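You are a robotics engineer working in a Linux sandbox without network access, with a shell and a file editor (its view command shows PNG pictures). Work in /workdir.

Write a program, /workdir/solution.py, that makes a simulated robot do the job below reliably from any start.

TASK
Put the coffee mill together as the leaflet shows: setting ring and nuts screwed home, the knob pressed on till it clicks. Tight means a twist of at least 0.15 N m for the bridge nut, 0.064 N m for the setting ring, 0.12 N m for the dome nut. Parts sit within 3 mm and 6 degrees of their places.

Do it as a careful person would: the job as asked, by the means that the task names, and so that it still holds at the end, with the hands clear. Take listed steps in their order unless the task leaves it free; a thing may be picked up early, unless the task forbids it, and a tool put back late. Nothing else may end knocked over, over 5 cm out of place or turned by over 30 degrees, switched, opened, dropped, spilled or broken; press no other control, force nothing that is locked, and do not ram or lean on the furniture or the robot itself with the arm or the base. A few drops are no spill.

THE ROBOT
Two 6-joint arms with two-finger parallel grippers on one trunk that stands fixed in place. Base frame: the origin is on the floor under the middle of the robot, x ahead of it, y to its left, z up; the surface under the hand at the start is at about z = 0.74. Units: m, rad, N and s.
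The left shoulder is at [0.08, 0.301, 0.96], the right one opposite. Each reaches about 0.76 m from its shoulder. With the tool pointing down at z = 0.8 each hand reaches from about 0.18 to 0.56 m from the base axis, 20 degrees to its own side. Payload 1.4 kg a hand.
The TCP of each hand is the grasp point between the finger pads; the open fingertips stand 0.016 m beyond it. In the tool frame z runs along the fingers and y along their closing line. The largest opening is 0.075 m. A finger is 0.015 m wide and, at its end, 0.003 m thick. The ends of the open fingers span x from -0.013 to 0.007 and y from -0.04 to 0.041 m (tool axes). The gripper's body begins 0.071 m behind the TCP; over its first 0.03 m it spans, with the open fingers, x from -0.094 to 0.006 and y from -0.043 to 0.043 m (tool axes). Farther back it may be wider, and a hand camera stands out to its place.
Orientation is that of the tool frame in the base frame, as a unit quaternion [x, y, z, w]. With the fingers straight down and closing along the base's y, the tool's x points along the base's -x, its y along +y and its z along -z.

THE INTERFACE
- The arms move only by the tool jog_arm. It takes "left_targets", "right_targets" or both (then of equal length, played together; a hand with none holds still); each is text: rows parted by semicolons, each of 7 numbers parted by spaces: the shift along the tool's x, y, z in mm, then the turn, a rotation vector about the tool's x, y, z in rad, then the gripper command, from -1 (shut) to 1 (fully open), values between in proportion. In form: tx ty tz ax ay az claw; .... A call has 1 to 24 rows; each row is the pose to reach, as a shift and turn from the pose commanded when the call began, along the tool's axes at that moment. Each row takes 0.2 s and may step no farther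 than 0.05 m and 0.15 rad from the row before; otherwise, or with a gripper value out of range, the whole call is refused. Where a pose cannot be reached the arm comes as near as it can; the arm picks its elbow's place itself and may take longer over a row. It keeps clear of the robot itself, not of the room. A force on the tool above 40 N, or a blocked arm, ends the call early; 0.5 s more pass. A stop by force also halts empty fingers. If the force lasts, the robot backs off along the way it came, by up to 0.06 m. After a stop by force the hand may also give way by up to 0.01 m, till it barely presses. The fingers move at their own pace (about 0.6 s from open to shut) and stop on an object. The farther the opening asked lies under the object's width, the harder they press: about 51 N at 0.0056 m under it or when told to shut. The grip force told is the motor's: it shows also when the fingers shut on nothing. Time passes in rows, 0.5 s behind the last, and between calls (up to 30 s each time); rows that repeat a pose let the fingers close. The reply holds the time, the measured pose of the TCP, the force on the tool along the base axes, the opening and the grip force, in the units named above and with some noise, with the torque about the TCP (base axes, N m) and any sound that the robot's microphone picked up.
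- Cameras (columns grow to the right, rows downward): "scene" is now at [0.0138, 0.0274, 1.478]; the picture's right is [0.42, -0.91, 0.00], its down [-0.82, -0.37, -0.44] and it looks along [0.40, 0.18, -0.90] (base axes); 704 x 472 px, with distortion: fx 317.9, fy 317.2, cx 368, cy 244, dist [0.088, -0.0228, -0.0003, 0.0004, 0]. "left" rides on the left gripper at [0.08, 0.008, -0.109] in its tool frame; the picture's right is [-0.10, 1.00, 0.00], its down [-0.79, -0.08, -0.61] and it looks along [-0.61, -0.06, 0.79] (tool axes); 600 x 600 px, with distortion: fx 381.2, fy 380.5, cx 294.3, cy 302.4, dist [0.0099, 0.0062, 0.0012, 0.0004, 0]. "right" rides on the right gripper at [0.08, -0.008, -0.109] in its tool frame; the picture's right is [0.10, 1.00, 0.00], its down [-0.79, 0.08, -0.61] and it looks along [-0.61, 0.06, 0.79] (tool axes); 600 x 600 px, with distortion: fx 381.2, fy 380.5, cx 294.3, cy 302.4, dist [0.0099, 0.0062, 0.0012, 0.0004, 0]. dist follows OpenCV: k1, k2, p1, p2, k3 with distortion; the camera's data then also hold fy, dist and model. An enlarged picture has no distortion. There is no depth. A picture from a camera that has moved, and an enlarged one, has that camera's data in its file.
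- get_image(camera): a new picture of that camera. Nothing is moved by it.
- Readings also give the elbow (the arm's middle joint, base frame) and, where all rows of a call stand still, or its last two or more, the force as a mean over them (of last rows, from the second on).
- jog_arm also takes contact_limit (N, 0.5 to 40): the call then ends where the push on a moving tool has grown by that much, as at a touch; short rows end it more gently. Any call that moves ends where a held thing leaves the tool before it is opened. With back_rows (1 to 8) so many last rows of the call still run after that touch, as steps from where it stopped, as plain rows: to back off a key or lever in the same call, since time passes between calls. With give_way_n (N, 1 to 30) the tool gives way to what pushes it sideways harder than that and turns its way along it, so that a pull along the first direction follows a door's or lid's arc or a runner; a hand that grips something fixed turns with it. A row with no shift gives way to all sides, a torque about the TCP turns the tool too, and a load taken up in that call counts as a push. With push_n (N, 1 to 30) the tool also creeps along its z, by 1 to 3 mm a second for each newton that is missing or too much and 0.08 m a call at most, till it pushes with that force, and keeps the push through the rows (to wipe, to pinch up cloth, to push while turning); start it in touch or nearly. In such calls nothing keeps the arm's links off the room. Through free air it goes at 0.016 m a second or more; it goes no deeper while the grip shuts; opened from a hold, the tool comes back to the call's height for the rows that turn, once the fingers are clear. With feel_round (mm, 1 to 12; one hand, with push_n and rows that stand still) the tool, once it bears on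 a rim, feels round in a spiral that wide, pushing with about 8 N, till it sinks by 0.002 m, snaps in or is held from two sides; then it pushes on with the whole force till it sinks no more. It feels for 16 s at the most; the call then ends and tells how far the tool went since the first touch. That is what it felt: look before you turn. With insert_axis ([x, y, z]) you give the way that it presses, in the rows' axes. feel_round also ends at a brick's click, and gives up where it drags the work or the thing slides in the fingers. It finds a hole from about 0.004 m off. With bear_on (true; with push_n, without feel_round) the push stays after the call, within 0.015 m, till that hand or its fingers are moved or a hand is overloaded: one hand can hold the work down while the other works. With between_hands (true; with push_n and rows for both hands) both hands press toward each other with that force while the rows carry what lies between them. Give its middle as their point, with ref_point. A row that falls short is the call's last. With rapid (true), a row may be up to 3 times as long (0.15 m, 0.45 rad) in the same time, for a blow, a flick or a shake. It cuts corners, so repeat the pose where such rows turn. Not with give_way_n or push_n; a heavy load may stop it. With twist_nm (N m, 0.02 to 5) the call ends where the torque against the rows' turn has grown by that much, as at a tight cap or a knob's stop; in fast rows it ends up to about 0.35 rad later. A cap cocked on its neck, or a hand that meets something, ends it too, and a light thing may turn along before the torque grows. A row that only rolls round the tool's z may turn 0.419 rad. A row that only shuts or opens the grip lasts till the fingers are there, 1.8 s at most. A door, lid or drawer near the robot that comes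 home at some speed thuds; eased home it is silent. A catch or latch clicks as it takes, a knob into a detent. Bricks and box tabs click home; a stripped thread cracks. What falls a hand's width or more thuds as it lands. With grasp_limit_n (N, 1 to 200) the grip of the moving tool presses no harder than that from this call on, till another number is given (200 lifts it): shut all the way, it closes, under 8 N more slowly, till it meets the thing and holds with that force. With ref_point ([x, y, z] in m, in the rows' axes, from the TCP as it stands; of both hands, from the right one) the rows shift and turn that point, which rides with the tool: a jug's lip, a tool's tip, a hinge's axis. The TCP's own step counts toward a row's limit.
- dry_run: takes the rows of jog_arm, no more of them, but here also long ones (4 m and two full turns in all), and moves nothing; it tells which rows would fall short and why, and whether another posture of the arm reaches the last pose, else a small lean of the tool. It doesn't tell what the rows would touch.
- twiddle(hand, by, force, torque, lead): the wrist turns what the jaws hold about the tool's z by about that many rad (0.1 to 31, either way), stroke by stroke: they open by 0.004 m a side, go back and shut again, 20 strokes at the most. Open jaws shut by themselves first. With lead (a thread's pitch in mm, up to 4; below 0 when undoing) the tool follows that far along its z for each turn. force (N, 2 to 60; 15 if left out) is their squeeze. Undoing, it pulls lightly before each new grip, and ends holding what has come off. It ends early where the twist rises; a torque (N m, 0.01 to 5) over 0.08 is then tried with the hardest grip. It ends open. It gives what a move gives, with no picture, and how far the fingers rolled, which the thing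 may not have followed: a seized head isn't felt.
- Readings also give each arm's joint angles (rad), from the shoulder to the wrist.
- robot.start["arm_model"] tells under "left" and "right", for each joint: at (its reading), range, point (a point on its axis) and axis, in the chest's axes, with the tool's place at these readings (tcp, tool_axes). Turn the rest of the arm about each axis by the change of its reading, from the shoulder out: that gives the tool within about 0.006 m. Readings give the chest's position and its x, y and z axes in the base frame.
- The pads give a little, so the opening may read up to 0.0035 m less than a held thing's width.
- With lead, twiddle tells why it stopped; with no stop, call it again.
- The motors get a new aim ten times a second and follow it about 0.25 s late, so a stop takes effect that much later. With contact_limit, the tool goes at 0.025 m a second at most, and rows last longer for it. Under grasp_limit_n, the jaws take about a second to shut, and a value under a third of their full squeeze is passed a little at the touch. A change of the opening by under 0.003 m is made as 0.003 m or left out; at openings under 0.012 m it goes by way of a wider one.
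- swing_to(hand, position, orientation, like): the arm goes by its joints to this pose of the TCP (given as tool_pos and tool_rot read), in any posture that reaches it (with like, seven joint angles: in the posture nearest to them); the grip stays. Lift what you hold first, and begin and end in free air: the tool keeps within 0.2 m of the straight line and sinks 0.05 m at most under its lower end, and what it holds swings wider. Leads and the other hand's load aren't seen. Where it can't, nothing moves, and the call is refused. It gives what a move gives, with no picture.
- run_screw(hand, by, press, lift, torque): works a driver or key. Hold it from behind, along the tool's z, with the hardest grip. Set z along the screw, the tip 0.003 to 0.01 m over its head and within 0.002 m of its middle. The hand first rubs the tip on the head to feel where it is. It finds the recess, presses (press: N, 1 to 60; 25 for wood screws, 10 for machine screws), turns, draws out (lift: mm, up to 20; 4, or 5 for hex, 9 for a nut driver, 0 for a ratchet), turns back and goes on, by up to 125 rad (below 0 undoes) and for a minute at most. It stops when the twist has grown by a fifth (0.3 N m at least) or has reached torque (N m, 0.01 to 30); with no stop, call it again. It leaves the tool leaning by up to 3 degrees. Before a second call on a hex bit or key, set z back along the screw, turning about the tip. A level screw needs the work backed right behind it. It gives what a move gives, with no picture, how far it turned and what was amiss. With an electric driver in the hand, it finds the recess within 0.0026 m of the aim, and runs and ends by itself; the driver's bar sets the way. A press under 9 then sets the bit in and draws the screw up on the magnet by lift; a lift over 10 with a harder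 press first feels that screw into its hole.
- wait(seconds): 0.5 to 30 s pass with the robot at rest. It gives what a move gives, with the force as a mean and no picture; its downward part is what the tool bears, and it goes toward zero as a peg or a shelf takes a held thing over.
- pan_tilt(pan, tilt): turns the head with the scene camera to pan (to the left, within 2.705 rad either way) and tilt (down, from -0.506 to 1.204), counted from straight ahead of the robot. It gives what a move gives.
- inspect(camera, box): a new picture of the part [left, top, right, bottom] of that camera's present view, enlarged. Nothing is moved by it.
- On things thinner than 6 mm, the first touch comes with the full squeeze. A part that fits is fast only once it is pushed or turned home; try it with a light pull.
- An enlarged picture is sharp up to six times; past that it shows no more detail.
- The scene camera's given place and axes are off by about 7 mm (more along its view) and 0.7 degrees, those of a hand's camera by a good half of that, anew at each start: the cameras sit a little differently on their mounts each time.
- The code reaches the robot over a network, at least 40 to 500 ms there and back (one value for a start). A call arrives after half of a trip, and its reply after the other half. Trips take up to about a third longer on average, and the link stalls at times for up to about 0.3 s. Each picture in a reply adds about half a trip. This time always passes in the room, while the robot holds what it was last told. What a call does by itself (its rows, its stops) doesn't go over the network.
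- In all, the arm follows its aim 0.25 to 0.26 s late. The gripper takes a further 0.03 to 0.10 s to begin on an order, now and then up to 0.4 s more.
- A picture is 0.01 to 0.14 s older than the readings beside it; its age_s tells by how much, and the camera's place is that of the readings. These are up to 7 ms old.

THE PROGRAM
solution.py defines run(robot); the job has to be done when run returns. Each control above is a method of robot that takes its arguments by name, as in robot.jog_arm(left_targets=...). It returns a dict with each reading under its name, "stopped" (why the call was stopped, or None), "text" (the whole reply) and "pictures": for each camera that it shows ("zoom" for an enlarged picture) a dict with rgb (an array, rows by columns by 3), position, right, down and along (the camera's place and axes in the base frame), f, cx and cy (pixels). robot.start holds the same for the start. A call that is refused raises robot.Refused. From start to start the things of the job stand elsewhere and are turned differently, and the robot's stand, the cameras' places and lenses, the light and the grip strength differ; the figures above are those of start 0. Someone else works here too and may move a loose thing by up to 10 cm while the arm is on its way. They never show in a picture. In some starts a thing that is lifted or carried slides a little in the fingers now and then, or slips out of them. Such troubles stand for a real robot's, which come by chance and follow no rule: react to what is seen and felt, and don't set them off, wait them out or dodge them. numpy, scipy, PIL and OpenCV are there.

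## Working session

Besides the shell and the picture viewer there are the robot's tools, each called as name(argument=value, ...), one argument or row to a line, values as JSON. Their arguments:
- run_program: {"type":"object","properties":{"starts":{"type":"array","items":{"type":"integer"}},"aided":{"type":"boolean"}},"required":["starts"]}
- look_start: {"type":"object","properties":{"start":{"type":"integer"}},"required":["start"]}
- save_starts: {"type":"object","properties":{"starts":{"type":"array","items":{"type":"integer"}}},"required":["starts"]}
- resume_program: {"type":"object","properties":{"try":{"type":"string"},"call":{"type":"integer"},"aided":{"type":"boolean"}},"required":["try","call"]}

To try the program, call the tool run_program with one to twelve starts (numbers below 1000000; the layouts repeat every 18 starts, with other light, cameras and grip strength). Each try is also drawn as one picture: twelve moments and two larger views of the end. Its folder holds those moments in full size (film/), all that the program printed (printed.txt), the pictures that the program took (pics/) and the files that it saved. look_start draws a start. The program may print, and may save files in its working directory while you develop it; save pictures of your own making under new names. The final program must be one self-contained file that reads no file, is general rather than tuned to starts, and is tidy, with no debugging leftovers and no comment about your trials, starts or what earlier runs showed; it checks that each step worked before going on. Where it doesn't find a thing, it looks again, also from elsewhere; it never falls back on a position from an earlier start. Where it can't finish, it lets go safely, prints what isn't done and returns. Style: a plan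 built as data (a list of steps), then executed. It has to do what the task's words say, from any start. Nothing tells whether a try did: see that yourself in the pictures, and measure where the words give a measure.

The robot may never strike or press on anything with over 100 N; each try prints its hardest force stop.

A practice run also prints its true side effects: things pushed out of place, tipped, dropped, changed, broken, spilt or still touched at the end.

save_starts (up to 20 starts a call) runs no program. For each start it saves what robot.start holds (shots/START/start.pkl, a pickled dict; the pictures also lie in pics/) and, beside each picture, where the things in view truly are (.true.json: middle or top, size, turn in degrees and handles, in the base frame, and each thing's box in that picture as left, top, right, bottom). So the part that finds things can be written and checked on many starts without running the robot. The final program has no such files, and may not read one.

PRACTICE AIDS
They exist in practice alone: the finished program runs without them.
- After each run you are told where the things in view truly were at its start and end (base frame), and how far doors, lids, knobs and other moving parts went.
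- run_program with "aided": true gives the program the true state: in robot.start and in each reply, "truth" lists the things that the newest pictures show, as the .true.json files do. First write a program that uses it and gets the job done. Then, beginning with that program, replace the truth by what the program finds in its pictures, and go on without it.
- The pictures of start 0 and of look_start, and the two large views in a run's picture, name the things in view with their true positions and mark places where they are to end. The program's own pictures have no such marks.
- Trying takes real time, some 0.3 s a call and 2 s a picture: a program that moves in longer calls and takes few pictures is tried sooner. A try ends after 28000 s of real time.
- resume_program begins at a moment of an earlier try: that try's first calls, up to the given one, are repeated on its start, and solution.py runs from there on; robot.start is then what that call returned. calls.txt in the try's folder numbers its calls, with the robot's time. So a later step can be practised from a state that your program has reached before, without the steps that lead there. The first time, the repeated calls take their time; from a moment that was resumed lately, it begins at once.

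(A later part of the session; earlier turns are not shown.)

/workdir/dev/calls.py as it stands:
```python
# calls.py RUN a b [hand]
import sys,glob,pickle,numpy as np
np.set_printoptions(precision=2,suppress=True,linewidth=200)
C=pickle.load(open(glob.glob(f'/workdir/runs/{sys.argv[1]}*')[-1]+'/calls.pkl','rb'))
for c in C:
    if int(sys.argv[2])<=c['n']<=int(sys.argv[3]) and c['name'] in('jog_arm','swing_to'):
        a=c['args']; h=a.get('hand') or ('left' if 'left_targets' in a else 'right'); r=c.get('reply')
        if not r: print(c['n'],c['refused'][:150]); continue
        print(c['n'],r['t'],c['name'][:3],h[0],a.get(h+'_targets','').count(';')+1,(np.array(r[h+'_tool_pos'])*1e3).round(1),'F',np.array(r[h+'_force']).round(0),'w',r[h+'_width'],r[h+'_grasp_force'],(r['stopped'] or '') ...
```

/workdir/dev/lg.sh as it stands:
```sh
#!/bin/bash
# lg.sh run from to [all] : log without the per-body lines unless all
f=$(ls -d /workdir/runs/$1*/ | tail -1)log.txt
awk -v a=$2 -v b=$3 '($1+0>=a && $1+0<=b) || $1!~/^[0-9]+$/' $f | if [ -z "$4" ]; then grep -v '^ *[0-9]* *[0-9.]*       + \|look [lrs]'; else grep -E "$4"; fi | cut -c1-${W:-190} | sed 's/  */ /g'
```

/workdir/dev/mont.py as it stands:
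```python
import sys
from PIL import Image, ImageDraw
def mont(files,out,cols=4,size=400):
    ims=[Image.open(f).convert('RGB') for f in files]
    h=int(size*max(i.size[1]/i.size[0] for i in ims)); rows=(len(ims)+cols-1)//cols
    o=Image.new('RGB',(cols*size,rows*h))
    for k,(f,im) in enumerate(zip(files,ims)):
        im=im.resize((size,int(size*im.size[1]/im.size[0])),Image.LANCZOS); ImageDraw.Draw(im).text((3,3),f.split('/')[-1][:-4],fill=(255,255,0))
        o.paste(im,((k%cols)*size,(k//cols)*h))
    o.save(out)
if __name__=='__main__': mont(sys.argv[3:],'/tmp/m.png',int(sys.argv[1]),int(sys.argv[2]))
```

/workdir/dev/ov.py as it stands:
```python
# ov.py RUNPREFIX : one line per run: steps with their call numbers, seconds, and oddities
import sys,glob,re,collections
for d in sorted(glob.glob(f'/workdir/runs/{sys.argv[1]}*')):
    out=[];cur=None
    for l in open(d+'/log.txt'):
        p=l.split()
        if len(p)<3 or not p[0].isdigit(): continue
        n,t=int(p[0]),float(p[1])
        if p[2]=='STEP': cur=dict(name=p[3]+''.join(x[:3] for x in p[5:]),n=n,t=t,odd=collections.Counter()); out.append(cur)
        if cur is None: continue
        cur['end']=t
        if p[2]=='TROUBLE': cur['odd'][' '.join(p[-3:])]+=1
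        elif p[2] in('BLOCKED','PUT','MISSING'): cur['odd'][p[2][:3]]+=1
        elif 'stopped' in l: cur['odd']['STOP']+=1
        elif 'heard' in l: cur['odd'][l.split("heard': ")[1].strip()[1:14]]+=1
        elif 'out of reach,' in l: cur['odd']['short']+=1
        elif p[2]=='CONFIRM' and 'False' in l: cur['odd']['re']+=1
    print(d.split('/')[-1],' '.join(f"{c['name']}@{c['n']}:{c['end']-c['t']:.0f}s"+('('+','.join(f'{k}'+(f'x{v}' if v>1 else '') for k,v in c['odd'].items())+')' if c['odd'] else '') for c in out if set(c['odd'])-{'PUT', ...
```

run_program(
  starts=[163,164,167,154,155,174,175,158,159,160,161,162],
  aided=true,
)

```text
start 163: the program ran to its end; ended at 1831 s after 1208 calls; force stops 0; side effects: none; picture: runs/037_start163/film.png
truly, at the start (base frame, m): mill case middle [0.369, 0.24, 0.804], turned -130.0 degrees; grounds drawer middle [0.409, 0.624, 0.772], turned -45.0 degrees; ring burr middle [0.526, 0.393, 0.755], turned 30.0 degrees; burr spindle middle [0.39, 0.445, 0.802], turned -79.0 degrees; mill funnel middle [0.219, 0.617, 0.768], turned -80.0 degrees; bearing bridge middle [0.293, 0.436, 0.763], turned -89.0 degrees; spindle bush middle [0.532, 0.053, 0.748], turned 38.0 degrees; thrust washer middle [0.44, -0.021, 0.76], turned -89.0 degrees; lock washer middle [0.351, 0.056, 0.76], turned -89.0 degrees; mill crank middle [0.352, -0.062, 0.772], turned -89.0 degrees; bridge nut middle [0.441, 0.377, 0.755], turned 120.0 degrees; bridge nut middle [0.188, 0.456, 0.745], turned -69.0 degrees; setting ring middle [0.538, -0.095, 0.744], turned 95.0 degrees; dome nut middle [0.385, 0.067, 0.758], turned -173.0 degrees; crank knob middle [0.281, -0.069, 0.763], turned -107.0 degrees; crank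 parts board middle [0.348, -0.036, 0.752], turned -89.0 degrees
truly, at the end (base frame, m): mill case middle [0.329, 0.204, 0.804], turned 122.0 degrees; grounds drawer middle [0.349, 0.215, 0.772], turned 122.0 degrees; ring burr middle [0.329, 0.204, 0.811], turned 92.0 degrees; burr spindle middle [0.329, 0.204, 0.845], turned -101.0 degrees; mill funnel middle [0.329, 0.205, 0.83], turned 149.0 degrees; bearing bridge middle [0.329, 0.204, 0.852], turned 121.0 degrees; lock washer middle [0.33, 0.205, 0.877], turned -117.0 degrees; mill crank middle [0.324, 0.165, 0.892], turned -98.0 degrees; bridge nut middle [0.303, 0.247, 0.862], turned -170.0 degrees; bridge nut middle [0.356, 0.161, 0.862], turned -78.0 degrees; setting ring middle [0.329, 0.204, 0.871], turned -78.0 degrees; dome nut middle [0.329, 0.204, 0.897], turned 87.0 degrees; crank knob middle [0.274, -0.068, 0.762], turned -169.0 degrees; burr parts board middle [0.358, 0.5, 0.749], turned -89.0 degrees
1208 FAILED 16 knob no free way for the left arm
1208 cpu 253 t 1830.7

start 164: the program ran to its end; ended at 2177 s after 1562 calls; force stops 0; side effects: none; picture: runs/037_start164/film.png
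truly, at the start (base frame, m): mill case middle [0.319, 0.157, 0.804], turned 70.0 degrees; grounds drawer middle [0.496, 0.599, 0.771], turned 2.0 degrees; burr spindle middle [0.482, 0.5, 0.802], turned -20.0 degrees; mill funnel middle [0.523, 0.29, 0.763], turned 126.0 degrees; bearing bridge middle [0.349, 0.381, 0.763], turned -86.0 degrees; spindle bush middle [0.525, -0.003, 0.757], turned -163.0 degrees; thrust washer middle [0.505, -0.086, 0.76], turned -89.0 degrees; lock washer middle [0.416, -0.01, 0.76], turned -89.0 degrees; mill crank middle [0.418, -0.127, 0.772], turned -89.0 degrees; bridge nut middle [0.284, 0.29, 0.75], turned 114.0 degrees; bridge nut middle [0.257, 0.375, 0.75], turned -173.0 degrees; setting ring middle [0.467, -0.144, 0.754], turned 96.0 degrees; dome nut middle [0.422, 0.047, 0.748], turned -130.0 degrees; crank knob middle [0.344, -0.167, 0.763], turned 32.0 degrees; crank parts board middle [0.414, -0.102, 0.752], turned -89.0 degrees; burr parts board middle [0.411, 0.448, 0.749], turned -86.0 degrees
truly, at the end (base frame, m): mill case middle [0.339, 0.152, 0.804], turned 90.0 degrees; grounds drawer middle [0.363, 0.152, 0.772], turned 90.0 degrees; ring burr middle [0.34, 0.151, 0.811], turned 89.0 degrees; burr spindle middle [0.34, 0.152, 0.845], turned -92.0 degrees; mill funnel middle [0.34, 0.151, 0.83], turned 155.0 degrees; bearing bridge middle [0.34, 0.152, 0.852], turned 90.0 degrees; spindle bush middle [0.34, 0.152, 0.857], turned 38.0 degrees; thrust washer middle [0.34, 0.151, 0.866], turned -171.0 degrees; lock washer middle [0.34, 0.152, 0.877], turned 75.0 degrees; mill crank middle [0.339, 0.191, 0.892], turned 90.0 degrees; bridge nut middle [0.34, 0.101, 0.862], turned -32.0 degrees; bridge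 nut middle [0.339, 0.203, 0.862], turned 160.0 degrees; setting ring middle [0.34, 0.152, 0.871], turned -75.0 degrees; dome nut middle [0.34, 0.152, 0.897], turned -27.0 degrees; crank knob middle [0.339, 0.234, 0.906], turned -152.0 degrees
1559 ALL DONE; troubles 2
1562 cpu 171 t 2176.8

start 167: the program ran to its end; ended at 2699 s after 1679 calls; force stops 0; side effects: none; picture: runs/037_start167/film.png
truly, at the start (base frame, m): mill case middle [0.411, 0.076, 0.804], turned 166.0 degrees; grounds drawer middle [0.498, 0.481, 0.772], turned 1.0 degrees; ring burr middle [0.54, 0.295, 0.759], turned 37.0 degrees; burr spindle middle [0.483, 0.193, 0.792], turned 44.0 degrees; mill funnel middle [0.347, 0.512, 0.763], turned -173.0 degrees; bearing bridge middle [0.339, 0.288, 0.763], turned -90.0 degrees; spindle bush middle [0.586, -0.121, 0.748], turned 103.0 degrees; thrust washer middle [0.497, -0.186, 0.76], turned -90.0 degrees; lock washer middle [0.409, -0.108, 0.76], turned -90.0 degrees; mill crank middle [0.409, -0.225, 0.772], turned -90.0 degrees; bridge nut middle [0.24, 0.326, 0.745], turned 169.0 degrees; bridge nut middle [0.279, 0.34, 0.755], turned 88.0 degrees; setting ring middle [0.497, -0.27, 0.754], turned -90.0 degrees; dome nut middle [0.243, -0.276, 0.748], turned -119.0 degrees; crank knob middle [0.603, -0.19, 0.753], turned -45.0 degrees; crank parts board middle [0.405, -0.2, 0.752], turned -90.0 degrees
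truly, at the end (base frame, m): mill case middle [0.335, 0.097, 0.804], turned 88.0 degrees; grounds drawer middle [0.357, 0.097, 0.772], turned 88.0 degrees; ring burr middle [0.334, 0.097, 0.811], turned -170.0 degrees; burr spindle middle [0.335, 0.097, 0.845], turned -95.0 degrees; mill funnel middle [0.334, 0.097, 0.83], turned 109.0 degrees; bearing bridge middle [0.335, 0.097, 0.852], turned 88.0 degrees; spindle bush middle [0.335, 0.097, 0.857], turned -100.0 degrees; thrust washer middle [0.336, 0.097, 0.866], turned 89.0 degrees; lock washer middle [0.335, 0.096, 0.877], turned 166.0 degrees; mill crank middle [0.336, 0.136, 0.892], turned 88.0 degrees; bridge nut middle [0.333, 0.046, 0.862], turned 177.0 degrees; bridge nut middle [0.336, 0.148, 0.862], turned -28.0 degrees; setting ring middle [0.335, 0.097, 0.871], turned -159.0 degrees; dome nut middle [0.335, 0.097, 0.897], turned -144.0 degrees; crank knob middle [0.338, 0.179, 0.906], turned -143.0 degrees
1676 ALL DONE; troubles 2
1679 cpu 209 t 2698.4

start 154: the program ran to its end; ended at 2414 s after 1352 calls; force stops 0; side effects: none; picture: runs/037_start154/film.png
truly, at the start (base frame, m): mill case middle [0.498, 0.117, 0.804], turned 74.0 degrees; grounds drawer middle [0.51, 0.508, 0.772], turned -50.0 degrees; ring burr middle [0.596, 0.35, 0.759], turned 9.0 degrees; burr spindle middle [0.337, 0.556, 0.792], turned 151.0 degrees; mill funnel middle [0.315, 0.48, 0.768], turned 175.0 degrees; bearing bridge middle [0.389, 0.338, 0.763], turned -90.0 degrees; spindle bush middle [0.591, -0.093, 0.757], turned -149.0 degrees; thrust washer middle [0.562, -0.147, 0.76], turned -91.0 degrees; lock washer middle [0.475, -0.068, 0.76], turned -91.0 degrees;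 mill crank middle [0.473, -0.186, 0.772], turned -91.0 degrees; bridge nut middle [0.488, 0.377, 0.755], turned -36.0 degrees; bridge nut middle [0.329, 0.399, 0.755], turned -51.0 degrees; setting ring middle [0.409, -0.145, 0.754], turned -126.0 degrees; dome nut middle [0.422, 0.007, 0.748], turned 141.0 degrees; crank knob middle [0.357, -0.226, 0.762], turned 175.0 degrees; burr parts board middle [0.455, 0.4, 0.749], turned -90.0 degrees
truly, at the end (base frame, m): mill case middle [0.348, 0.145, 0.804], turned 121.0 degrees; grounds drawer middle [0.368, 0.157, 0.772], turned 122.0 degrees; ring burr middle [0.348, 0.145, 0.811], turned -152.0 degrees; burr spindle middle [0.348, 0.145, 0.845], turned 29.0 degrees; mill funnel middle [0.348, 0.145, 0.83], turned 132.0 degrees; bearing bridge middle [0.349, 0.145, 0.852], turned -59.0 degrees; spindle bush middle [0.348, 0.145, 0.857], turned -93.0 degrees; thrust washer middle [0.349, 0.144, 0.866], turned 78.0 degrees; lock washer middle [0.348, 0.144, 0.877], turned -70.0 degrees; mill crank middle [0.327, 0.178, 0.892], turned 122.0 degrees; bridge nut middle [0.322, 0.188, 0.862], turned 74.0 degrees; bridge nut middle [0.375, 0.101, 0.862], turned -149.0 degrees; setting ring middle [0.348, 0.145, 0.871], turned 147.0 degrees; dome nut middle [0.348, 0.145, 0.897], turned 69.0 degrees; crank knob middle [0.305, 0.214, 0.906], turned -44.0 degrees
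1350 ALL DONE; troubles 2
1352 cpu 194 t 2413.5

start 155: the program ran to its end; ended at 2286 s after 1562 calls; force stops 0; side effects: none; picture: runs/037_start155/film.png
truly, at the start (base frame, m): mill case middle [0.368, 0.231, 0.804], turned 133.0 degrees; grounds drawer middle [0.418, 0.655, 0.77], turned 64.0 degrees; ring burr middle [0.546, 0.5, 0.759], turned -161.0 degrees; burr spindle middle [0.263, 0.486, 0.802], turned -117.0 degrees; mill funnel middle [0.272, 0.578, 0.768], turned 37.0 degrees; bearing bridge middle [0.341, 0.433, 0.763], turned -86.0 degrees; spindle bush middle [0.57, 0.037, 0.757], turned -51.0 degrees; thrust washer middle [0.523, -0.033, 0.76], turned -93.0 degrees; lock washer middle [0.439, 0.049, 0.76], turned -93.0 degrees; mill crank middle [0.434, -0.068, 0.772], turned -93.0 degrees; bridge nut middle [0.548, 0.386, 0.755], turned 143.0 degrees; bridge nut middle [0.264, 0.366, 0.755], turned 91.0 degrees; setting ring middle [0.563, -0.129, 0.754], turned 35.0 degrees; dome nut middle [0.301, -0.115, 0.758], turned 30.0 degrees; crank knob middle [0.341, -0.078, 0.767], turned -93.0 degrees; burr parts board middle [0.403, 0.5, 0.749], turned -86.0 degrees
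truly, at the end (base frame, m): mill case middle [0.341, 0.191, 0.804], turned 105.0 degrees; grounds drawer middle [0.362, 0.198, 0.772], turned 105.0 degrees; ring burr middle [0.34, 0.191, 0.811], turned -129.0 degrees; burr spindle middle [0.341, 0.192, 0.845], turned 30.0 degrees; mill funnel middle [0.34, 0.191, 0.83], turned -48.0 degrees; bearing bridge middle [0.341, 0.191, 0.852], turned 104.0 degrees; lock washer middle [0.341, 0.192, 0.877], turned -81.0 degrees; mill crank middle [0.362, 0.159, 0.892], turned -57.0 degrees; bridge nut middle [0.328, 0.241, 0.862], turned -81.0 degrees; bridge nut middle [0.354, 0.142, 0.862], turned 87.0 degrees; setting ring middle [0.341, 0.192, 0.871], turned -141.0 degrees; dome nut middle [0.341, 0.192, 0.897], turned -57.0 degrees; crank knob middle [0.386, 0.123, 0.906], turned 92.0 degrees; burr parts board middle [0.403, 0.5, 0.749], turned -86.0 degrees
1559 FAILED 17 dome nut the dome nut is not on the mill
1562 cpu 173 t 2286.3

start 174: the program ran to its end; ended at 2136 s after 1505 calls; force stops 0; side effects: none; picture: runs/037_start174/film.png
truly, at the start (base frame, m): mill case middle [0.419, 0.003, 0.804], turned 86.0 degrees; grounds drawer middle [0.55, 0.458, 0.77], turned 110.0 degrees; ring burr middle [0.628, 0.291, 0.749], turned -107.0 degrees; burr spindle middle [0.379, 0.362, 0.802], turned 0.0 degrees; mill funnel middle [0.585, 0.151, 0.765], turned -103.0 degrees; bearing bridge middle [0.389, 0.238, 0.763], turned -90.0 degrees; spindle bush middle [0.605, -0.173, 0.757], turned 117.0 degrees; thrust washer middle [0.572, -0.263, 0.76], turned -98.0 degrees; lock washer middle [0.495, -0.174, 0.76], turned -98.0 degrees; mill crank middle [0.479, -0.29, 0.772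], turned -98.0 degrees; bridge nut middle [0.457, 0.238, 0.755], turned 159.0 degrees; bridge nut middle [0.401, 0.461, 0.745], turned 178.0 degrees; setting ring middle [0.621, -0.305, 0.754], turned -82.0 degrees; dome nut middle [0.283, -0.179, 0.748], turned -128.0 degrees; crank knob middle [0.394, -0.236, 0.763], turned 166.0 degrees; crank parts board middle [0.479, -0.264, 0.752], turned -98.0 degrees
truly, at the end (base frame, m): mill case middle [0.337, 0.055, 0.804], turned 106.0 degrees; grounds drawer middle [0.36, 0.062, 0.772], turned 105.0 degrees; ring burr middle [0.337, 0.055, 0.811], turned -165.0 degrees; burr spindle middle [0.337, 0.055, 0.845], turned -168.0 degrees; mill funnel middle [0.337, 0.055, 0.83], turned -93.0 degrees; bearing bridge middle [0.337, 0.055, 0.852], turned -75.0 degrees; spindle bush middle [0.337, 0.055, 0.857], turned 164.0 degrees; thrust washer middle [0.337, 0.055, 0.866], turned -168.0 degrees; lock washer middle [0.337, 0.055, 0.877], turned 78.0 degrees; mill crank middle [0.327, 0.094, 0.892], turned 105.0 degrees; bridge nut middle [0.351, 0.006, 0.862], turned -53.0 degrees; bridge nut middle [0.323, 0.104, 0.862], turned 90.0 degrees; setting ring middle [0.337, 0.055, 0.871], turned -17.0 degrees; dome nut middle [0.337, 0.055, 0.897], turned 25.0 degrees; crank knob middle [0.316, 0.135, 0.906], turned 113.0 degrees
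1502 ALL DONE; troubles 0
1505 cpu 174 t 2136.1

start 175: the program ran to its end; ended at 3288 s after 3030 calls; force stops 0; side effects: none; picture: runs/037_start175/film.png
truly, at the start (base frame, m): mill case middle [0.473, 0.107, 0.804], turned -105.0 degrees; grounds drawer middle [0.618, 0.539, 0.771], turned -13.0 degrees; ring burr middle [0.641, 0.35, 0.759], turned 17.0 degrees; burr spindle middle [0.314, 0.22, 0.746], turned 116.0 degrees; mill funnel middle [0.418, 0.511, 0.768], turned -30.0 degrees; bearing bridge middle [0.463, 0.335, 0.763], turned -93.0 degrees; spindle bush middle [0.644, -0.04, 0.757], turned 179.0 degrees; thrust washer middle [0.597, -0.136, 0.76], turned -90.0 degrees; lock washer middle [0.509, -0.058, 0.76], turned -90.0 degrees; mill crank middle [0.509, -0.176, 0.772], turned -90.0 degrees; bridge nut middle [0.404, 0.417, 0.755], turned -4.0 degrees; bridge nut middle [0.575, 0.245, 0.75], turned 14.0 degrees; setting ring middle [0.646, -0.23, 0.754], turned 169.0 degrees; dome nut middle [0.588, -0.306, 0.749], turned 0.0 degrees; crank knob middle [0.402, -0.157, 0.762], turned -116.0 degrees; crank parts board middle [0.505, -0.15, 0.752], turned -90.0 degrees
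truly, at the end (base frame, m): mill case middle [0.386, 0.135, 0.804], turned 0.0 degrees; grounds drawer middle [0.387, 0.113, 0.772], turned 0.0 degrees; ring burr middle [0.386, 0.136, 0.811], turned -60.0 degrees; burr spindle middle [0.386, 0.135, 0.845], turned -61.0 degrees; mill funnel middle [0.385, 0.136, 0.83], turned -100.0 degrees; bearing bridge middle [0.387, 0.135, 0.852], turned 179.0 degrees; mill crank middle [0.406, 0.1, 0.89], turned -61.0 degrees; bridge nut middle [0.437, 0.135, 0.862], turned -138.0 degrees; bridge nut middle [0.335, 0.136, 0.862], turned 130.0 degrees; setting ring middle [0.386, 0.135, 0.872], turned 126.0 degrees; dome nut middle [0.386, -0.076, 0.758], turned -32.0 degrees; crank knob middle [0.401, -0.158, 0.762], turned -116.0 degrees
3016 FAILED 15 dome nut the dome nut does not go on
3030 cpu 263 t 3287.6

start 158: the program ran to its end; ended at 2039 s after 1352 calls; force stops 0; side effects: none; picture: runs/037_start158/film.png
truly, at the start (base frame, m): mill case middle [0.307, 0.142, 0.804], turned -108.0 degrees; grounds drawer middle [0.404, 0.56, 0.77], turned 150.0 degrees; ring burr middle [0.45, 0.431, 0.759], turned -123.0 degrees; burr spindle middle [0.344, 0.369, 0.802], turned -119.0 degrees; mill funnel middle [0.271, 0.476, 0.768], turned -90.0 degrees; bearing bridge middle [0.289, 0.338, 0.763], turned -90.0 degrees; spindle bush middle [0.475, -0.077, 0.757], turned -105.0 degrees; thrust washer middle [0.454, -0.152, 0.76], turned -105.0 degrees; lock washer middle [0.39, -0.053, 0.76], turned -105.0 degrees; mill crank middle [0.359, -0.167, 0.772], turned -105.0 degrees; bridge nut middle [0.228, 0.398, 0.755], turned -27.0 degrees; setting ring middle [0.413, -0.2, 0.754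], turned 131.0 degrees; dome nut middle [0.264, -0.094, 0.758], turned 11.0 degrees; crank knob middle [0.319, -0.106, 0.762], turned 146.0 degrees; crank parts board middle [0.362, -0.141, 0.752], turned -105.0 degrees; burr parts board middle [0.355, 0.4, 0.749], turned -90.0 degrees
truly, at the end (base frame, m): mill case middle [0.35, 0.143, 0.804], turned 120.0 degrees; grounds drawer middle [0.37, 0.154, 0.772], turned 120.0 degrees; ring burr middle [0.35, 0.143, 0.811], turned 62.0 degrees; burr spindle middle [0.35, 0.143, 0.845], turned -153.0 degrees; mill funnel middle [0.35, 0.143, 0.83], turned -118.0 degrees; bearing bridge middle [0.35, 0.143, 0.852], turned -61.0 degrees; spindle bush middle [0.35, 0.143, 0.857], turned -90.0 degrees; thrust washer middle [0.35, 0.143, 0.866], turned 157.0 degrees; lock washer middle [0.35, 0.143, 0.877], turned 125.0 degrees; mill crank middle [0.33, 0.177, 0.892], turned 120.0 degrees; bridge nut middle [0.325, 0.187, 0.862], turned 107.0 degrees; bridge nut middle [0.376, 0.098, 0.862], turned -79.0 degrees; setting ring middle [0.35, 0.143, 0.871], turned -53.0 degrees; dome nut middle [0.35, 0.143, 0.897], turned -60.0 degrees; crank knob middle [0.309, 0.214, 0.906], turned 41.0 degrees; burr parts board middle [0.355, 0.4, 0.749], turned -90.0 degrees
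1350 ALL DONE; troubles 1
1352 cpu 156 t 2038.6

start 159: the program ran to its end; ended at 2578 s after 1417 calls; force stops 0; side effects: none; picture: runs/037_start159/film.png
truly, at the start (base frame, m): mill case middle [0.393, 0.212, 0.804], turned 165.0 degrees; grounds drawer middle [0.48, 0.538, 0.772], turned -102.0 degrees; burr spindle middle [0.287, 0.464, 0.802], turned 145.0 degrees; bearing bridge middle [0.339, 0.438, 0.763], turned -90.0 degrees; spindle bush middle [0.575, 0.041, 0.748], turned 35.0 degrees; thrust washer middle [0.504, -0.039, 0.76], turned -88.0 degrees; lock washer middle [0.413, 0.036, 0.76], turned -88.0 degrees; mill crank middle [0.417, -0.081, 0.772], turned -88.0 degrees; bridge nut middle [0.234, 0.456, 0.745], turned 15.0 degrees; bridge nut middle [0.303, 0.548, 0.755], turned -95.0 degrees; setting ring middle [0.569, -0.009, 0.751], turned -166.0 degrees; dome nut middle [0.36, 0.081, 0.758], turned -83.0 degrees; crank knob middle [0.318, -0.049, 0.763], turned 83.0 degrees; burr parts board middle [0.405, 0.5, 0.749], turned -90.0 degrees; crank parts board middle [0.412, -0.056, 0.752], turned -88.0 degrees
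truly, at the end (base frame, m): mill case middle [0.345, 0.182, 0.804], turned 104.0 degrees; grounds drawer middle [0.367, 0.189, 0.772], turned 104.0 degrees; ring burr middle [0.345, 0.182, 0.811], turned -87.0 degrees; burr spindle middle [0.345, 0.183, 0.845], turned -80.0 degrees; mill funnel middle [0.344, 0.182, 0.83], turned 135.0 degrees; bearing bridge middle [0.346, 0.183, 0.852], turned 103.0 degrees; lock washer middle [0.345, 0.183, 0.877], turned 126.0 degrees; mill crank middle [0.417, -0.082, 0.772], turned -88.0 degrees; bridge nut middle [0.358, 0.133, 0.862], turned 34.0 degrees; bridge nut middle [0.333, 0.232, 0.862], turned 130.0 degrees; setting ring middle [0.345, 0.183, 0.872], turned -112.0 degrees; dome nut middle [0.361, 0.08, 0.758], turned -83.0 degrees; crank knob middle [0.311, -0.048, 0.762], turned 144.0 degrees; burr parts board middle [0.405, 0.5, 0.749], turned -90.0 degrees
1414 FAILED 13 lock washer the lock washer is nowhere to be seen
1417 cpu 179 t 2577.4

start 160: the program ran to its end; ended at 1860 s after 1234 calls; force stops 0; side effects: none; picture: runs/037_start160/film.png
truly, at the start (base frame, m): mill case middle [0.345, 0.068, 0.804], turned -127.0 degrees; grounds drawer middle [0.412, 0.408, 0.772], turned -90.0 degrees; ring burr middle [0.498, 0.28, 0.758], turned -64.0 degrees; burr spindle middle [0.227, 0.335, 0.802], turned 110.0 degrees; mill funnel middle [0.262, 0.455, 0.768], turned -50.0 degrees; bearing bridge middle [0.278, 0.278, 0.763], turned -90.0 degrees; spindle bush middle [0.491, -0.146, 0.757], turned 2.0 degrees; thrust washer middle [0.447, -0.186, 0.76], turned -90.0 degrees; lock washer middle [0.359, -0.108, 0.76], turned -90.0 degrees; mill crank middle [0.359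, -0.226, 0.772], turned -90.0 degrees; bridge nut middle [0.501, 0.51, 0.745], turned 65.0 degrees; bridge nut middle [0.362, 0.316, 0.755], turned 53.0 degrees; setting ring middle [0.481, -0.274, 0.754], turned 4.0 degrees; dome nut middle [0.482, -0.339, 0.758], turned 0.0 degrees; crank knob middle [0.536, -0.176, 0.752], turned 115.0 degrees; burr parts board middle [0.343, 0.34, 0.749], turned -90.0 degrees
truly, at the end (base frame, m): mill case middle [0.342, 0.083, 0.804], turned 119.0 degrees; grounds drawer middle [0.362, 0.095, 0.772], turned 119.0 degrees; ring burr middle [0.343, 0.083, 0.811], turned 19.0 degrees; burr spindle middle [0.342, 0.083, 0.845], turned -153.0 degrees; mill funnel middle [0.343, 0.083, 0.83], turned -56.0 degrees; bearing bridge middle [0.343, 0.083, 0.852], turned -61.0 degrees; spindle bush middle [0.343, 0.083, 0.857], turned 60.0 degrees; thrust washer middle [0.343, 0.083, 0.866], turned -63.0 degrees; lock washer middle [0.342, 0.083, 0.877], turned 111.0 degrees; mill crank middle [0.322, 0.117, 0.892], turned 121.0 degrees; bridge nut middle [0.317, 0.127, 0.862], turned -125.0 degrees; bridge nut middle [0.367, 0.039, 0.862], turned 105.0 degrees; setting ring middle [0.342, 0.083, 0.871], turned 16.0 degrees; dome nut middle [0.342, 0.083, 0.897], turned -49.0 degrees; crank knob middle [0.301, 0.154, 0.906], turned 47.0 degrees
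1231 ALL DONE; troubles 1
1234 cpu 169 t 1859.6

start 161: the program ran to its end; ended at 1966 s after 1431 calls; force stops 0; side effects: none; picture: runs/037_start161/film.png
truly, at the start (base frame, m): mill case middle [0.348, 0.205, 0.804], turned -102.0 degrees; grounds drawer middle [0.431, 0.599, 0.771], turned 10.0 degrees; ring burr middle [0.445, 0.402, 0.759], turned 31.0 degrees; burr spindle middle [0.232, 0.316, 0.802], turned 146.0 degrees; bearing bridge middle [0.289, 0.388, 0.763], turned -90.0 degrees; spindle bush middle [0.439, -0.045, 0.757], turned 85.0 degrees; thrust washer middle [0.447, -0.086, 0.76], turned -90.0 degrees; lock washer middle [0.359, -0.008, 0.76], turned -90.0 degrees; mill crank middle [0.359, -0.126, 0.772], turned -90.0 degrees; bridge nut middle [0.23, 0.461, 0.755], turned -15.0 degrees; bridge nut middle [0.333, 0.499, 0.755], turned -64.0 degrees; setting ring middle [0.555, -0.156, 0.744], turned 67.0 degrees; dome nut middle [0.238, 0.056, 0.748], turned 156.0 degrees; crank knob middle [0.479, -0.169, 0.763], turned 66.0 degrees; crank parts board middle [0.355, -0.1, 0.752], turned -90.0 degrees; burr parts board middle [0.355, 0.45, 0.749], turned -90.0 degrees
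truly, at the end (base frame, m): mill case middle [0.352, 0.15, 0.804], turned 121.0 degrees; grounds drawer middle [0.372, 0.161, 0.772], turned 120.0 degrees; ring burr middle [0.352, 0.15, 0.811], turned -74.0 degrees; burr spindle middle [0.352, 0.15, 0.845], turned -152.0 degrees; mill funnel middle [0.352, 0.15, 0.83], turned 76.0 degrees; bearing bridge middle [0.353, 0.15, 0.852], turned 120.0 degrees; spindle bush middle [0.352, 0.15, 0.857], turned -68.0 degrees; thrust washer middle [0.352, 0.15, 0.866], turned -60.0 degrees; lock washer middle [0.352, 0.149, 0.877], turned 15.0 degrees; mill crank middle [0.332, 0.184, 0.892], turned 121.0 degrees; bridge nut middle [0.326, 0.194, 0.862], turned -126.0 degrees; bridge nut middle [0.378, 0.106, 0.862], turned -35.0 degrees; setting ring middle [0.352, 0.15, 0.871], turned 52.0 degrees; dome nut middle [0.352, 0.15, 0.897], turned 15.0 degrees; crank knob middle [0.31, 0.22, 0.906], turned -12.0 degrees; burr parts board middle [0.355, 0.45, 0.749], turned -90.0 degrees
1429 ALL DONE; troubles 1
1431 cpu 143 t 1966.0

start 162: the program ran to its end; ended at 2123 s after 1471 calls; force stops 0; side effects: none; picture: runs/037_start162/film.png
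truly, at the start (base frame, m): mill case middle [0.363, 0.273, 0.804], turned 85.0 degrees; grounds drawer middle [0.423, 0.608, 0.772], turned 177.0 degrees; burr spindle middle [0.409, 0.471, 0.802], turned 88.0 degrees; mill funnel middle [0.29, 0.626, 0.768], turned -31.0 degrees; bearing bridge middle [0.3, 0.466, 0.763], turned -96.0 degrees; spindle bush middle [0.545, 0.053, 0.748], turned 115.0 degrees; thrust washer middle [0.445, -0.07, 0.76], turned -95.0 degrees; lock washer middle [0.363, 0.015, 0.76], turned -95.0 degrees; mill crank middle [0.354, -0.102, 0.772], turned -95.0 degrees; bridge nut middle [0.231, 0.529, 0.755], turned 63.0 degrees; bridge nut middle [0.237, 0.395, 0.755], turned 159.0 degrees; setting ring middle [0.499, -0.041, 0.754], turned -84.0 degrees; dome nut middle [0.193, -0.048, 0.748], turned -31.0 degrees; crank knob middle [0.311, -0.018, 0.762], turned 139.0 degrees; burr parts board middle [0.372, 0.522, 0.749], turned -96.0 degrees; crank parts board middle [0.352, -0.077, 0.752], turned -95.0 degrees
truly, at the end (base frame, m): mill case middle [0.354, 0.169, 0.804], turned 106.0 degrees; grounds drawer middle [0.376, 0.174, 0.772], turned 106.0 degrees; ring burr middle [0.354, 0.168, 0.811], turned -110.0 degrees; burr spindle middle [0.355, 0.168, 0.845], turned -167.0 degrees; mill funnel middle [0.353, 0.169, 0.83], turned -163.0 degrees; bearing bridge middle [0.355, 0.168, 0.852], turned 106.0 degrees; spindle bush middle [0.355, 0.168, 0.857], turned -47.0 degrees; thrust washer middle [0.355, 0.168, 0.866], turned 56.0 degrees; lock washer middle [0.354, 0.168, 0.877], turned -36.0 degrees; mill crank middle [0.344, 0.206, 0.892], turned 106.0 degrees; bridge nut middle [0.368, 0.119, 0.862], turned -32.0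 degrees; bridge nut middle [0.34, 0.218, 0.862], turned 144.0 degrees; setting ring middle [0.355, 0.168, 0.871], turned 54.0 degrees; dome nut middle [0.355, 0.168, 0.897], turned -107.0 degrees; crank knob middle [0.332, 0.247, 0.906], turned -57.0 degrees; burr parts board middle [0.372, 0.522, 0.749], turned -96.0 degrees
1469 ALL DONE; troubles 1
1471 cpu 186 t 2123.1
```

```bash
cd /workdir; rm -rf runs/036_start14[6-8]/pics runs/036_start157/pics; python3 dev/ov.py 037 | cut -c1-420 | head -60
```

```text
037_start154 12setrin@617:409s(there; nothing moved) 13locwas@864:186s(between the fingers,MIS,PUT) 16kno@1265:115s(PUT,snap'})
037_start155 8bus@351:247s(re,BLO) 12setrin@959:357s(PUT,there; nothing moved) 16kno@1462:56s(snap'}) 17domnut@1505:169s(between the fingers,on the millx7)
037_start158 12setrin@785:306s(there; nothing moved) 16kno@1278:66s(snap'})
037_start159 8bus@284:148s(where it was,MIS,PUT) 12setrin@682:393s(PUT,there; nothing moved) 13locwas@904:1061s(not sit right,between the fingers,MISx72,to be seenx6)
037_start160 12setrin@636:292s(there; nothing moved) 15domnut@930:328s(STOPx2) 16kno@1142:109s(PUT,snap'})
037_start161 12setrin@676:481s(PUT,there; nothing moved) 16kno@1368:45s(re,snap'})
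037_start162 12setrin@788:338s(there; nothing moved) 16kno@1375:105s(PUT,snap'})
037_start163 12setrin@680:317s(PUT,there; nothing moved) 16kno@1192:130s(re,the left armx8)
037_start164 10brinut2@585:279s(STOP,between the fingers,MIS) 12setrin@835:386s(PUT,there; nothing moved) 16kno@1464:105s(PUT,snap'})
037_start167 10brinut2@609:479s(BLO,not go on) 12setrin@1018:348s(there; nothing moved) 16kno@1559:148s(re,PUT,snap'})
037_start174 16kno@1417:88s(rex2,PUT,snap'})
037_start175 13locwas@1120:114s(PUT,to its place) 15domnut@1276:1514s(where it was,MIS,rex3,BLOx7,not go onx7,PUTx4)
```

```bash
cd /workdir; W=170 dev/lg.sh 037_start163 1170 1210 'TROUB|ROUTE|CONF|DONE|CRANK|STEP|VIEW|REFUS|out of' | head -24; echo; W=170 dev/lg.sh 037_start155 1495 1535 'TROUB|ROUTE|CONF|DONE|CRANK|STEP|VIEW|ENDAT|dome nut|settle' | head -50
```

```text
1185 1681.1 CRANK True err 6 -2 0 tilt 0/0 yaw -0
1192 1700.4 DONE screw dome nut [0.58 0.11 0.08] [([0.329, 0.204, 0.897], 87.0, 0)]
1192 1700.4 STEP 16 press knob
1192 1700.4 ROUTE knob right lean 22 [ 0.25 -0.06 0.75] [ 0.83 0.96 1.39 1.17 -0.07 -0.55] 2.0s
1197 1710.4 CONFIRM knob False err 5 -1 1 tilt 79/76
1197 1710.4 ROUTE knob left lean 39 [0.48 0.14 0.74] [-0.9 0.58 2.07 -0.02 0.48 0.69] 5.1s
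1201 1725.1 TROUBLE no free way for the left arm
1201 1725.1 ROUTE knob left lean 39 [0.48 0.14 0.74] [-0.9 0.58 2.07 -0.02 0.48 0.69] 4.7s
1202 1740.1 TROUBLE no free way for the left arm
1202 1740.1 ROUTE knob left lean 39 [0.48 0.14 0.74] [-0.9 0.58 2.07 -0.02 0.48 0.69] 5.2s
1203 1755.5 TROUBLE no free way for the left arm
1203 1755.5 ROUTE knob left lean 39 [0.48 0.14 0.74] [-0.9 0.58 2.07 -0.02 0.48 0.69] 5.2s
1204 1771.0 TROUBLE no free way for the left arm
1204 1771.0 ROUTE knob left lean 39 [0.48 0.14 0.74] [-0.9 0.58 2.07 -0.02 0.48 0.69] 5.1s
1205 1785.9 TROUBLE no free way for the left arm
1205 1785.9 ROUTE knob left lean 39 [0.48 0.14 0.74] [-0.9 0.58 2.07 -0.02 0.48 0.69] 4.8s
1206 1800.6 TROUBLE no free way for the left arm
1206 1800.6 ROUTE knob left lean 39 [0.48 0.14 0.74] [-0.9 0.58 2.07 -0.02 0.48 0.69] 5.0s
1207 1815.5 TROUBLE no free way for the left arm
1207 1815.5 ROUTE knob left lean 39 [0.48 0.14 0.74] [-0.9 0.58 2.07 -0.02 0.48 0.69] 5.1s
1208 1830.7 TROUBLE no free way for the left arm

1495 2103.0 settle True 0 [ 0.5 -0.5 0.7 -0.4 0.1 0. ] -> [ 0.5 -0.5 0.7 -0.4 0.1 0. ]
1505 2117.0 DONE press knob [0.47 0.18 1.5 ] [([0.387, 0.124, 0.906], 93.0, 0)]
1505 2117.0 STEP 17 point dome nut
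1508 2120.8 + dome nut n123 q0.75 s11.9 mv [-0.5 1.1 -0.4 0.1 0.3 0.1] err -2.1 -0.3 -0.7 tilt 0.1/0
1510 2123.5 + dome nut n195 q0.74 s 1.1 mv [-0.2 -0.2 0.3 1.2 0.2 0.1] err -2.3 -0.3 -0.8 tilt 0.6/0
1510 2123.5 settle True 0 [-0.3 -0.1 1.1 -0.2 -0.7 -0.1] -> [-0.3 -0.1 1.1 -0.2 -0.7 -0.1]
1511 2125.1 TROUBLE the dome nut is not between the fingers
1517 2131.6 TROUBLE the dome nut is not on the mill
1524 2155.5 TROUBLE the dome nut is not on the mill
1531 2179.2 TROUBLE the dome nut is not on the mill
```

```bash
cd /workdir; python3 dev/calls.py 037_start155 1509 1513 | cut -c1-220 | head; grep -h "ENDAT" runs/037_*/log.txt | awk '{print $6}' | tr '\n' ' '; echo; grep -h "took dome" runs/037_*/log.txt | awk '{print $6, $7}' | tr '\n' ';'; echo; W=150 dev/lg.sh 037_start155 1300 1462 'OVER|ROLL' | tail -4; python3 dev/mont.py 3 400 runs/037_start155/ov/1508.jpg runs/037_start155/ov/1510.jpg runs/037_start163/ov/1197.jpg
```

```text
1509 2123.5 jog l 8 [337.7 195.  905.7] F [-0. -1.  2.] w 0.0281 0.1  
1511 2125.1 jog l 1 [338.2 195.7 905.1] F [ 1. -1.  2.] w 0.0228 21.6  
1512 2126.1 jog l 2 [338.1 195.5 905.2] F [-1.  1.  1.] w 0.0228 21.9  
1513 2127.6 jog l 1 [338.9 195.6 905.3] F [ 0. -0.  1.] w 0.0278 0.1  
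0.0048 0.0168 0.0048 0.0048 0.017 0.0047 0.0165 0.0047 0.0168 0.0168 0.0049 0.0166 0.0048 0.0048 0.0166 0.0166 0.0049 0.0168 0.0168 0.0048 0.0168 0.0168 0.0047 
0.0168 35.2;0.0163 37.2;0.0166 33.8;0.0169 32.5;0.0164 35.2;0.0164 37.9;0.0168 36.0;0.0166 35.6;0.0168 33.1;0.0166 36.4;0.016 37.8;0.0164 35.7;0.0164 36.4;0.0168 35.2;0.0168 34.0;
1390 1963.7 OVER [0.73 0.57 0.67] [[(897, 12.0)], [(845, 36.0)], [(804, 105.0)]]
1421 1997.8 OVER [0.86 0.3 0.77] [[(897, -25.0)], [(845, 34.0)], [(804, 105.0)]]
1422 2002.8 ROLL True 4.1 Mz 0.13 F [ 2.7 -3. 1.9] lead [ 4. -9. 4. 5. 5. 19.] open 0.0168 13.5
1427 2011.3 OVER [0.78 0.23 0.63] [[(897, -25.0)], [(845, 35.0)], [(804, 105.0)]]
```

View /tmp/m.png

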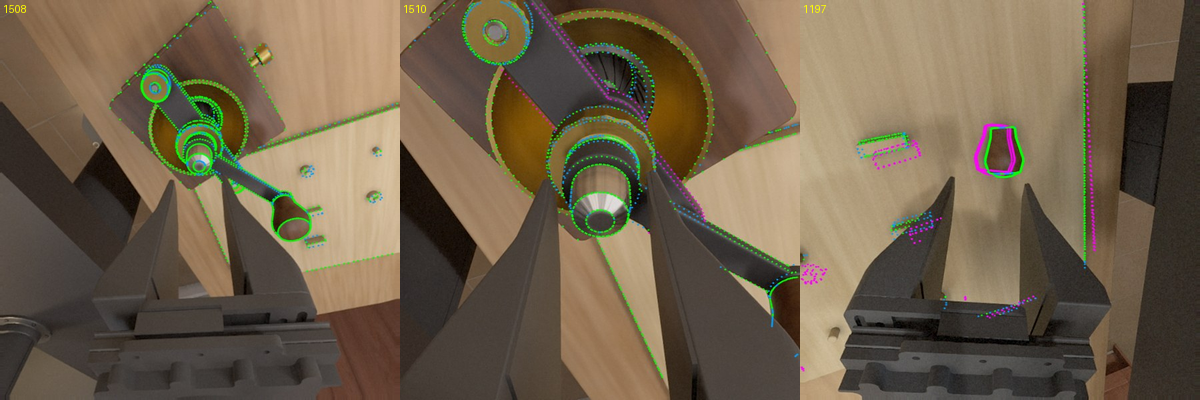

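```bash
cd /workdir; W=150 dev/lg.sh 037_start159 895 1010 'TROUB|ROUTE|CONF|DONE|STEP|VIEW|PASS|BLOCK|LETGO|took|[+-] lock' | head -50
```

```text
 898 1493.7 + lock washer n 36 q0.56 s 1.0 mv [-0.2 -0.4 -0.3 -0. -0. -0.1] err -2.6 -2.7 0.2 tilt 0.3/0
 899 1493.7 TROUBLE swing_to was refused: it found no way there; nothing moved
 904 1516.4 DONE screw setting ring [0.12 0.2 0.1 ] [([0.345, 0.183, 0.872], -114.0, 0)]
 904 1516.4 STEP 13 lower lock washer
 904 1516.4 ROUTE lock washer left lean 0 direct [-0.75 0.84 1.47 0.84 -0. 1.59] 3.3s
 909 1534.2 + lock washer n158 q0.67 s 1.3 mv [ 0.4 0. 1.3 0.1 0.8 -0.8] err -2.6 -2.7 0.2 tilt 0.3/0
 910 1534.2 + lock washer n226 q0.72 s 1.1 mv [-0.1 0. 0.2 0.3 2.4 -2.9] err -2.6 -2.7 0.2 tilt 0.3/0
 910 1534.2 CONFIRM lock washer True err -3 -3 -1 tilt 1/0
 912 1536.5 + lock washer n220 q0.79 s 0.4 mv [ 0.1 -0.1 0.9 -0.4 -0.1 -0.2] err -3.0 -3.1 -0.9 tilt 1.1/0
 914 1538.5 + lock washer n222 q0.74 s 1.6 mv [ 0.3 0.6 -0.4 0.1 0.1 -1.9] err -2.9 -3.1 -0.8 tilt 1.4/0
 917 1541.3 + lock washer n215 q0.68 s 0.5 mv [ 0.1 -0.2 -1.2 0.4 -0.3 0.9] err -2.9 -3.1 -0.7 tilt 1.4/0
 919 1545.0 took lock washer 0.0229 34.2 [-0.1 -0. -0.1 0. -0.1 0. ]
 921 1546.9 + lock washer n214 q0.63 s 1.2 mv [-0.1 -0.6 -0.6 0.2 0.1 0. ] err -3.2 -3.2 -1.6 tilt 1.7/1
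 925 1559.5 + lock washer n169 q0.64 s 0.3 mv [ 0. -0.1 0.2 -0.1 -0.1 -0.1] err -2.7 -2.7 -1.9 tilt 0.3/1
 927 1562.1 + lock washer n219 q0.61 s 0.7 mv [ 0.1 -0.5 2. -3.6 -0.4 -0.2] err -3.1 -1.6 -2.3 tilt 3.0/1
 928 1565.2 PASSED 156.5 [ 0.3 0.7 6.8 -0.3 -0.2 0. ] Mz 0.04 F [ 1.9 -0.4 1.6] lead [ 7. 9. 9. -5. 10. 9.] open 0.0229 34.4
 930 1566.2 + lock washer n199 q0.67 s 0.2 mv [ 0. -0. 0.8 -0.8 -0.5 -0.3] err -3.0 -2.4 -2.3 tilt 0.3/2
 932 1567.9 + lock washer n194 q0.67 s 0.1 mv [ 0. -0. 0.5 -0.5 -0.5 -0.3] err -2.7 -1.7 -2.5 tilt 0.6/2
 933 1570.6 PASSED 147 [-0.7 0.4 2.5 0.3 0.2 -0. ] Mz 0.04 F [ 0.1 -0.1 4.5] lead [ 2. 17. 12. -11. 2. 7.] open 0.0229 34.3
 935 1572.4 + lock washer n192 q0.67 s 0.7 mv [-0. -0. 0.4 -1.2 0.7 0.4] err -2.9 -1.6 -3.2 tilt 0.5/0
 937 1576.5 LETGO
 938 1576.5 + lock washer n220 q0.51 s 5.3 mv [ 0.4 2.6 -4.2 -2.6 -0. 0. ] err -3.7 -2.7 -2.0 tilt 0.4/28
 942 1585.6 VIEW left [0.34 0.18 0.88] True [-0.43 0.16 1.88 1.09 -0.02 1.61]
 943 1585.6 - lock washer n215 q0.23 s 6.9 mv [ 0.1 1.3 -0.9 3.3 -0.9 -0.6] err -3.6 -2.6 -2.0 tilt 0.0/28
 946 1591.4 VIEW left [0.34 0.18 0.88] True [-0.41 0.19 1.85 1.1 -0.02 0.33]
 947 1591.4 - lock washer n218 q0.34 s16.2 mv [-0.4 2.3 -1.8 5.8 7.9 6. ] err -3.7 -2.7 -2.0 tilt 0.1/28
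 950 1597.0 VIEW left [0.34 0.18 0.88] True [-0.49 -0.02 2.09 0.87 -0.18 -0.8 ]
 951 1597.0 + lock washer n198 q0.69 s27.4 mv [ 0.3 1.4 0.3 -2.1 17. 21.7] err -2.8 -2.6 -0.9 tilt 27.3/28
 951 1597.0 TROUBLE the lock washer does not sit right
 951 1597.0 ROUTE lock washer left lean 27 direct [-0.67 0.64 1.49 1.39 -0.3 0.66] 3.0s
 954 1607.6 + lock washer n168 q0.74 s 0.4 mv [-0.8 0.2 -0.5 -0.8 -0.6 -0.3] err -3.5 -2.9 -0.3 tilt 27.2/28
 955 1607.6 + lock washer n236 q0.71 s 2.4 mv [-0.3 -0. -0. 0.7 -0.3 0. ] err -3.6 -2.9 -0.2 tilt 27.5/28
 955 1607.6 CONFIRM lock washer True err -4 -3 -0 tilt 28/28
 957 1609.7 + lock washer n238 q0.72 s 0.5 mv [-0.1 -0.1 0.1 0.5 0. 0.1] err -3.6 -2.8 -0.2 tilt 27.7/28
 959 1612.0 + lock washer n237 q0.73 s 0.3 mv [-0.1 -0. 0.3 0.2 -0.3 -0.1] err -3.6 -2.8 -0.2 tilt 27.8/28
 962 1614.9 + lock washer n235 q0.75 s 0.0 mv [-0. -0. 0.1 0. -0.1 -0.1] err -3.7 -2.8 -0.2 tilt 27.8/28
 965 1622.3 TROUBLE the lock washer is not between the fingers
 985 1633.6 VIEW left [0.35 0.18 0.75] False [ 1.6 0.35 1.39 1.31 -0. 0. ]
 989 1650.4 VIEW right [ 0.44 -0.12 0.75] True [ 0.51 0.66 1.5 0.99 -0.03 1.61]
 995 1664.5 VIEW left [0.32 0.46 0.76] True [ 0.47 0.25 2.11 0.76 -0.01 -1.69]
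 999 1673.2 VIEW left [0.49 0.31 0.76] True [0.22 0.68 1.52 0.91 0.23 1.47]
1002 1680.8 VIEW left [0.51 0.58 0.75] True [ 0.56 0.67 1.55 0.67 -0.01 -0.02]
1006 1689.9 VIEW left [0.52 0.08 0.75] True [-0.65 0.8 1.35 0.75 -0.54 1.82]
```

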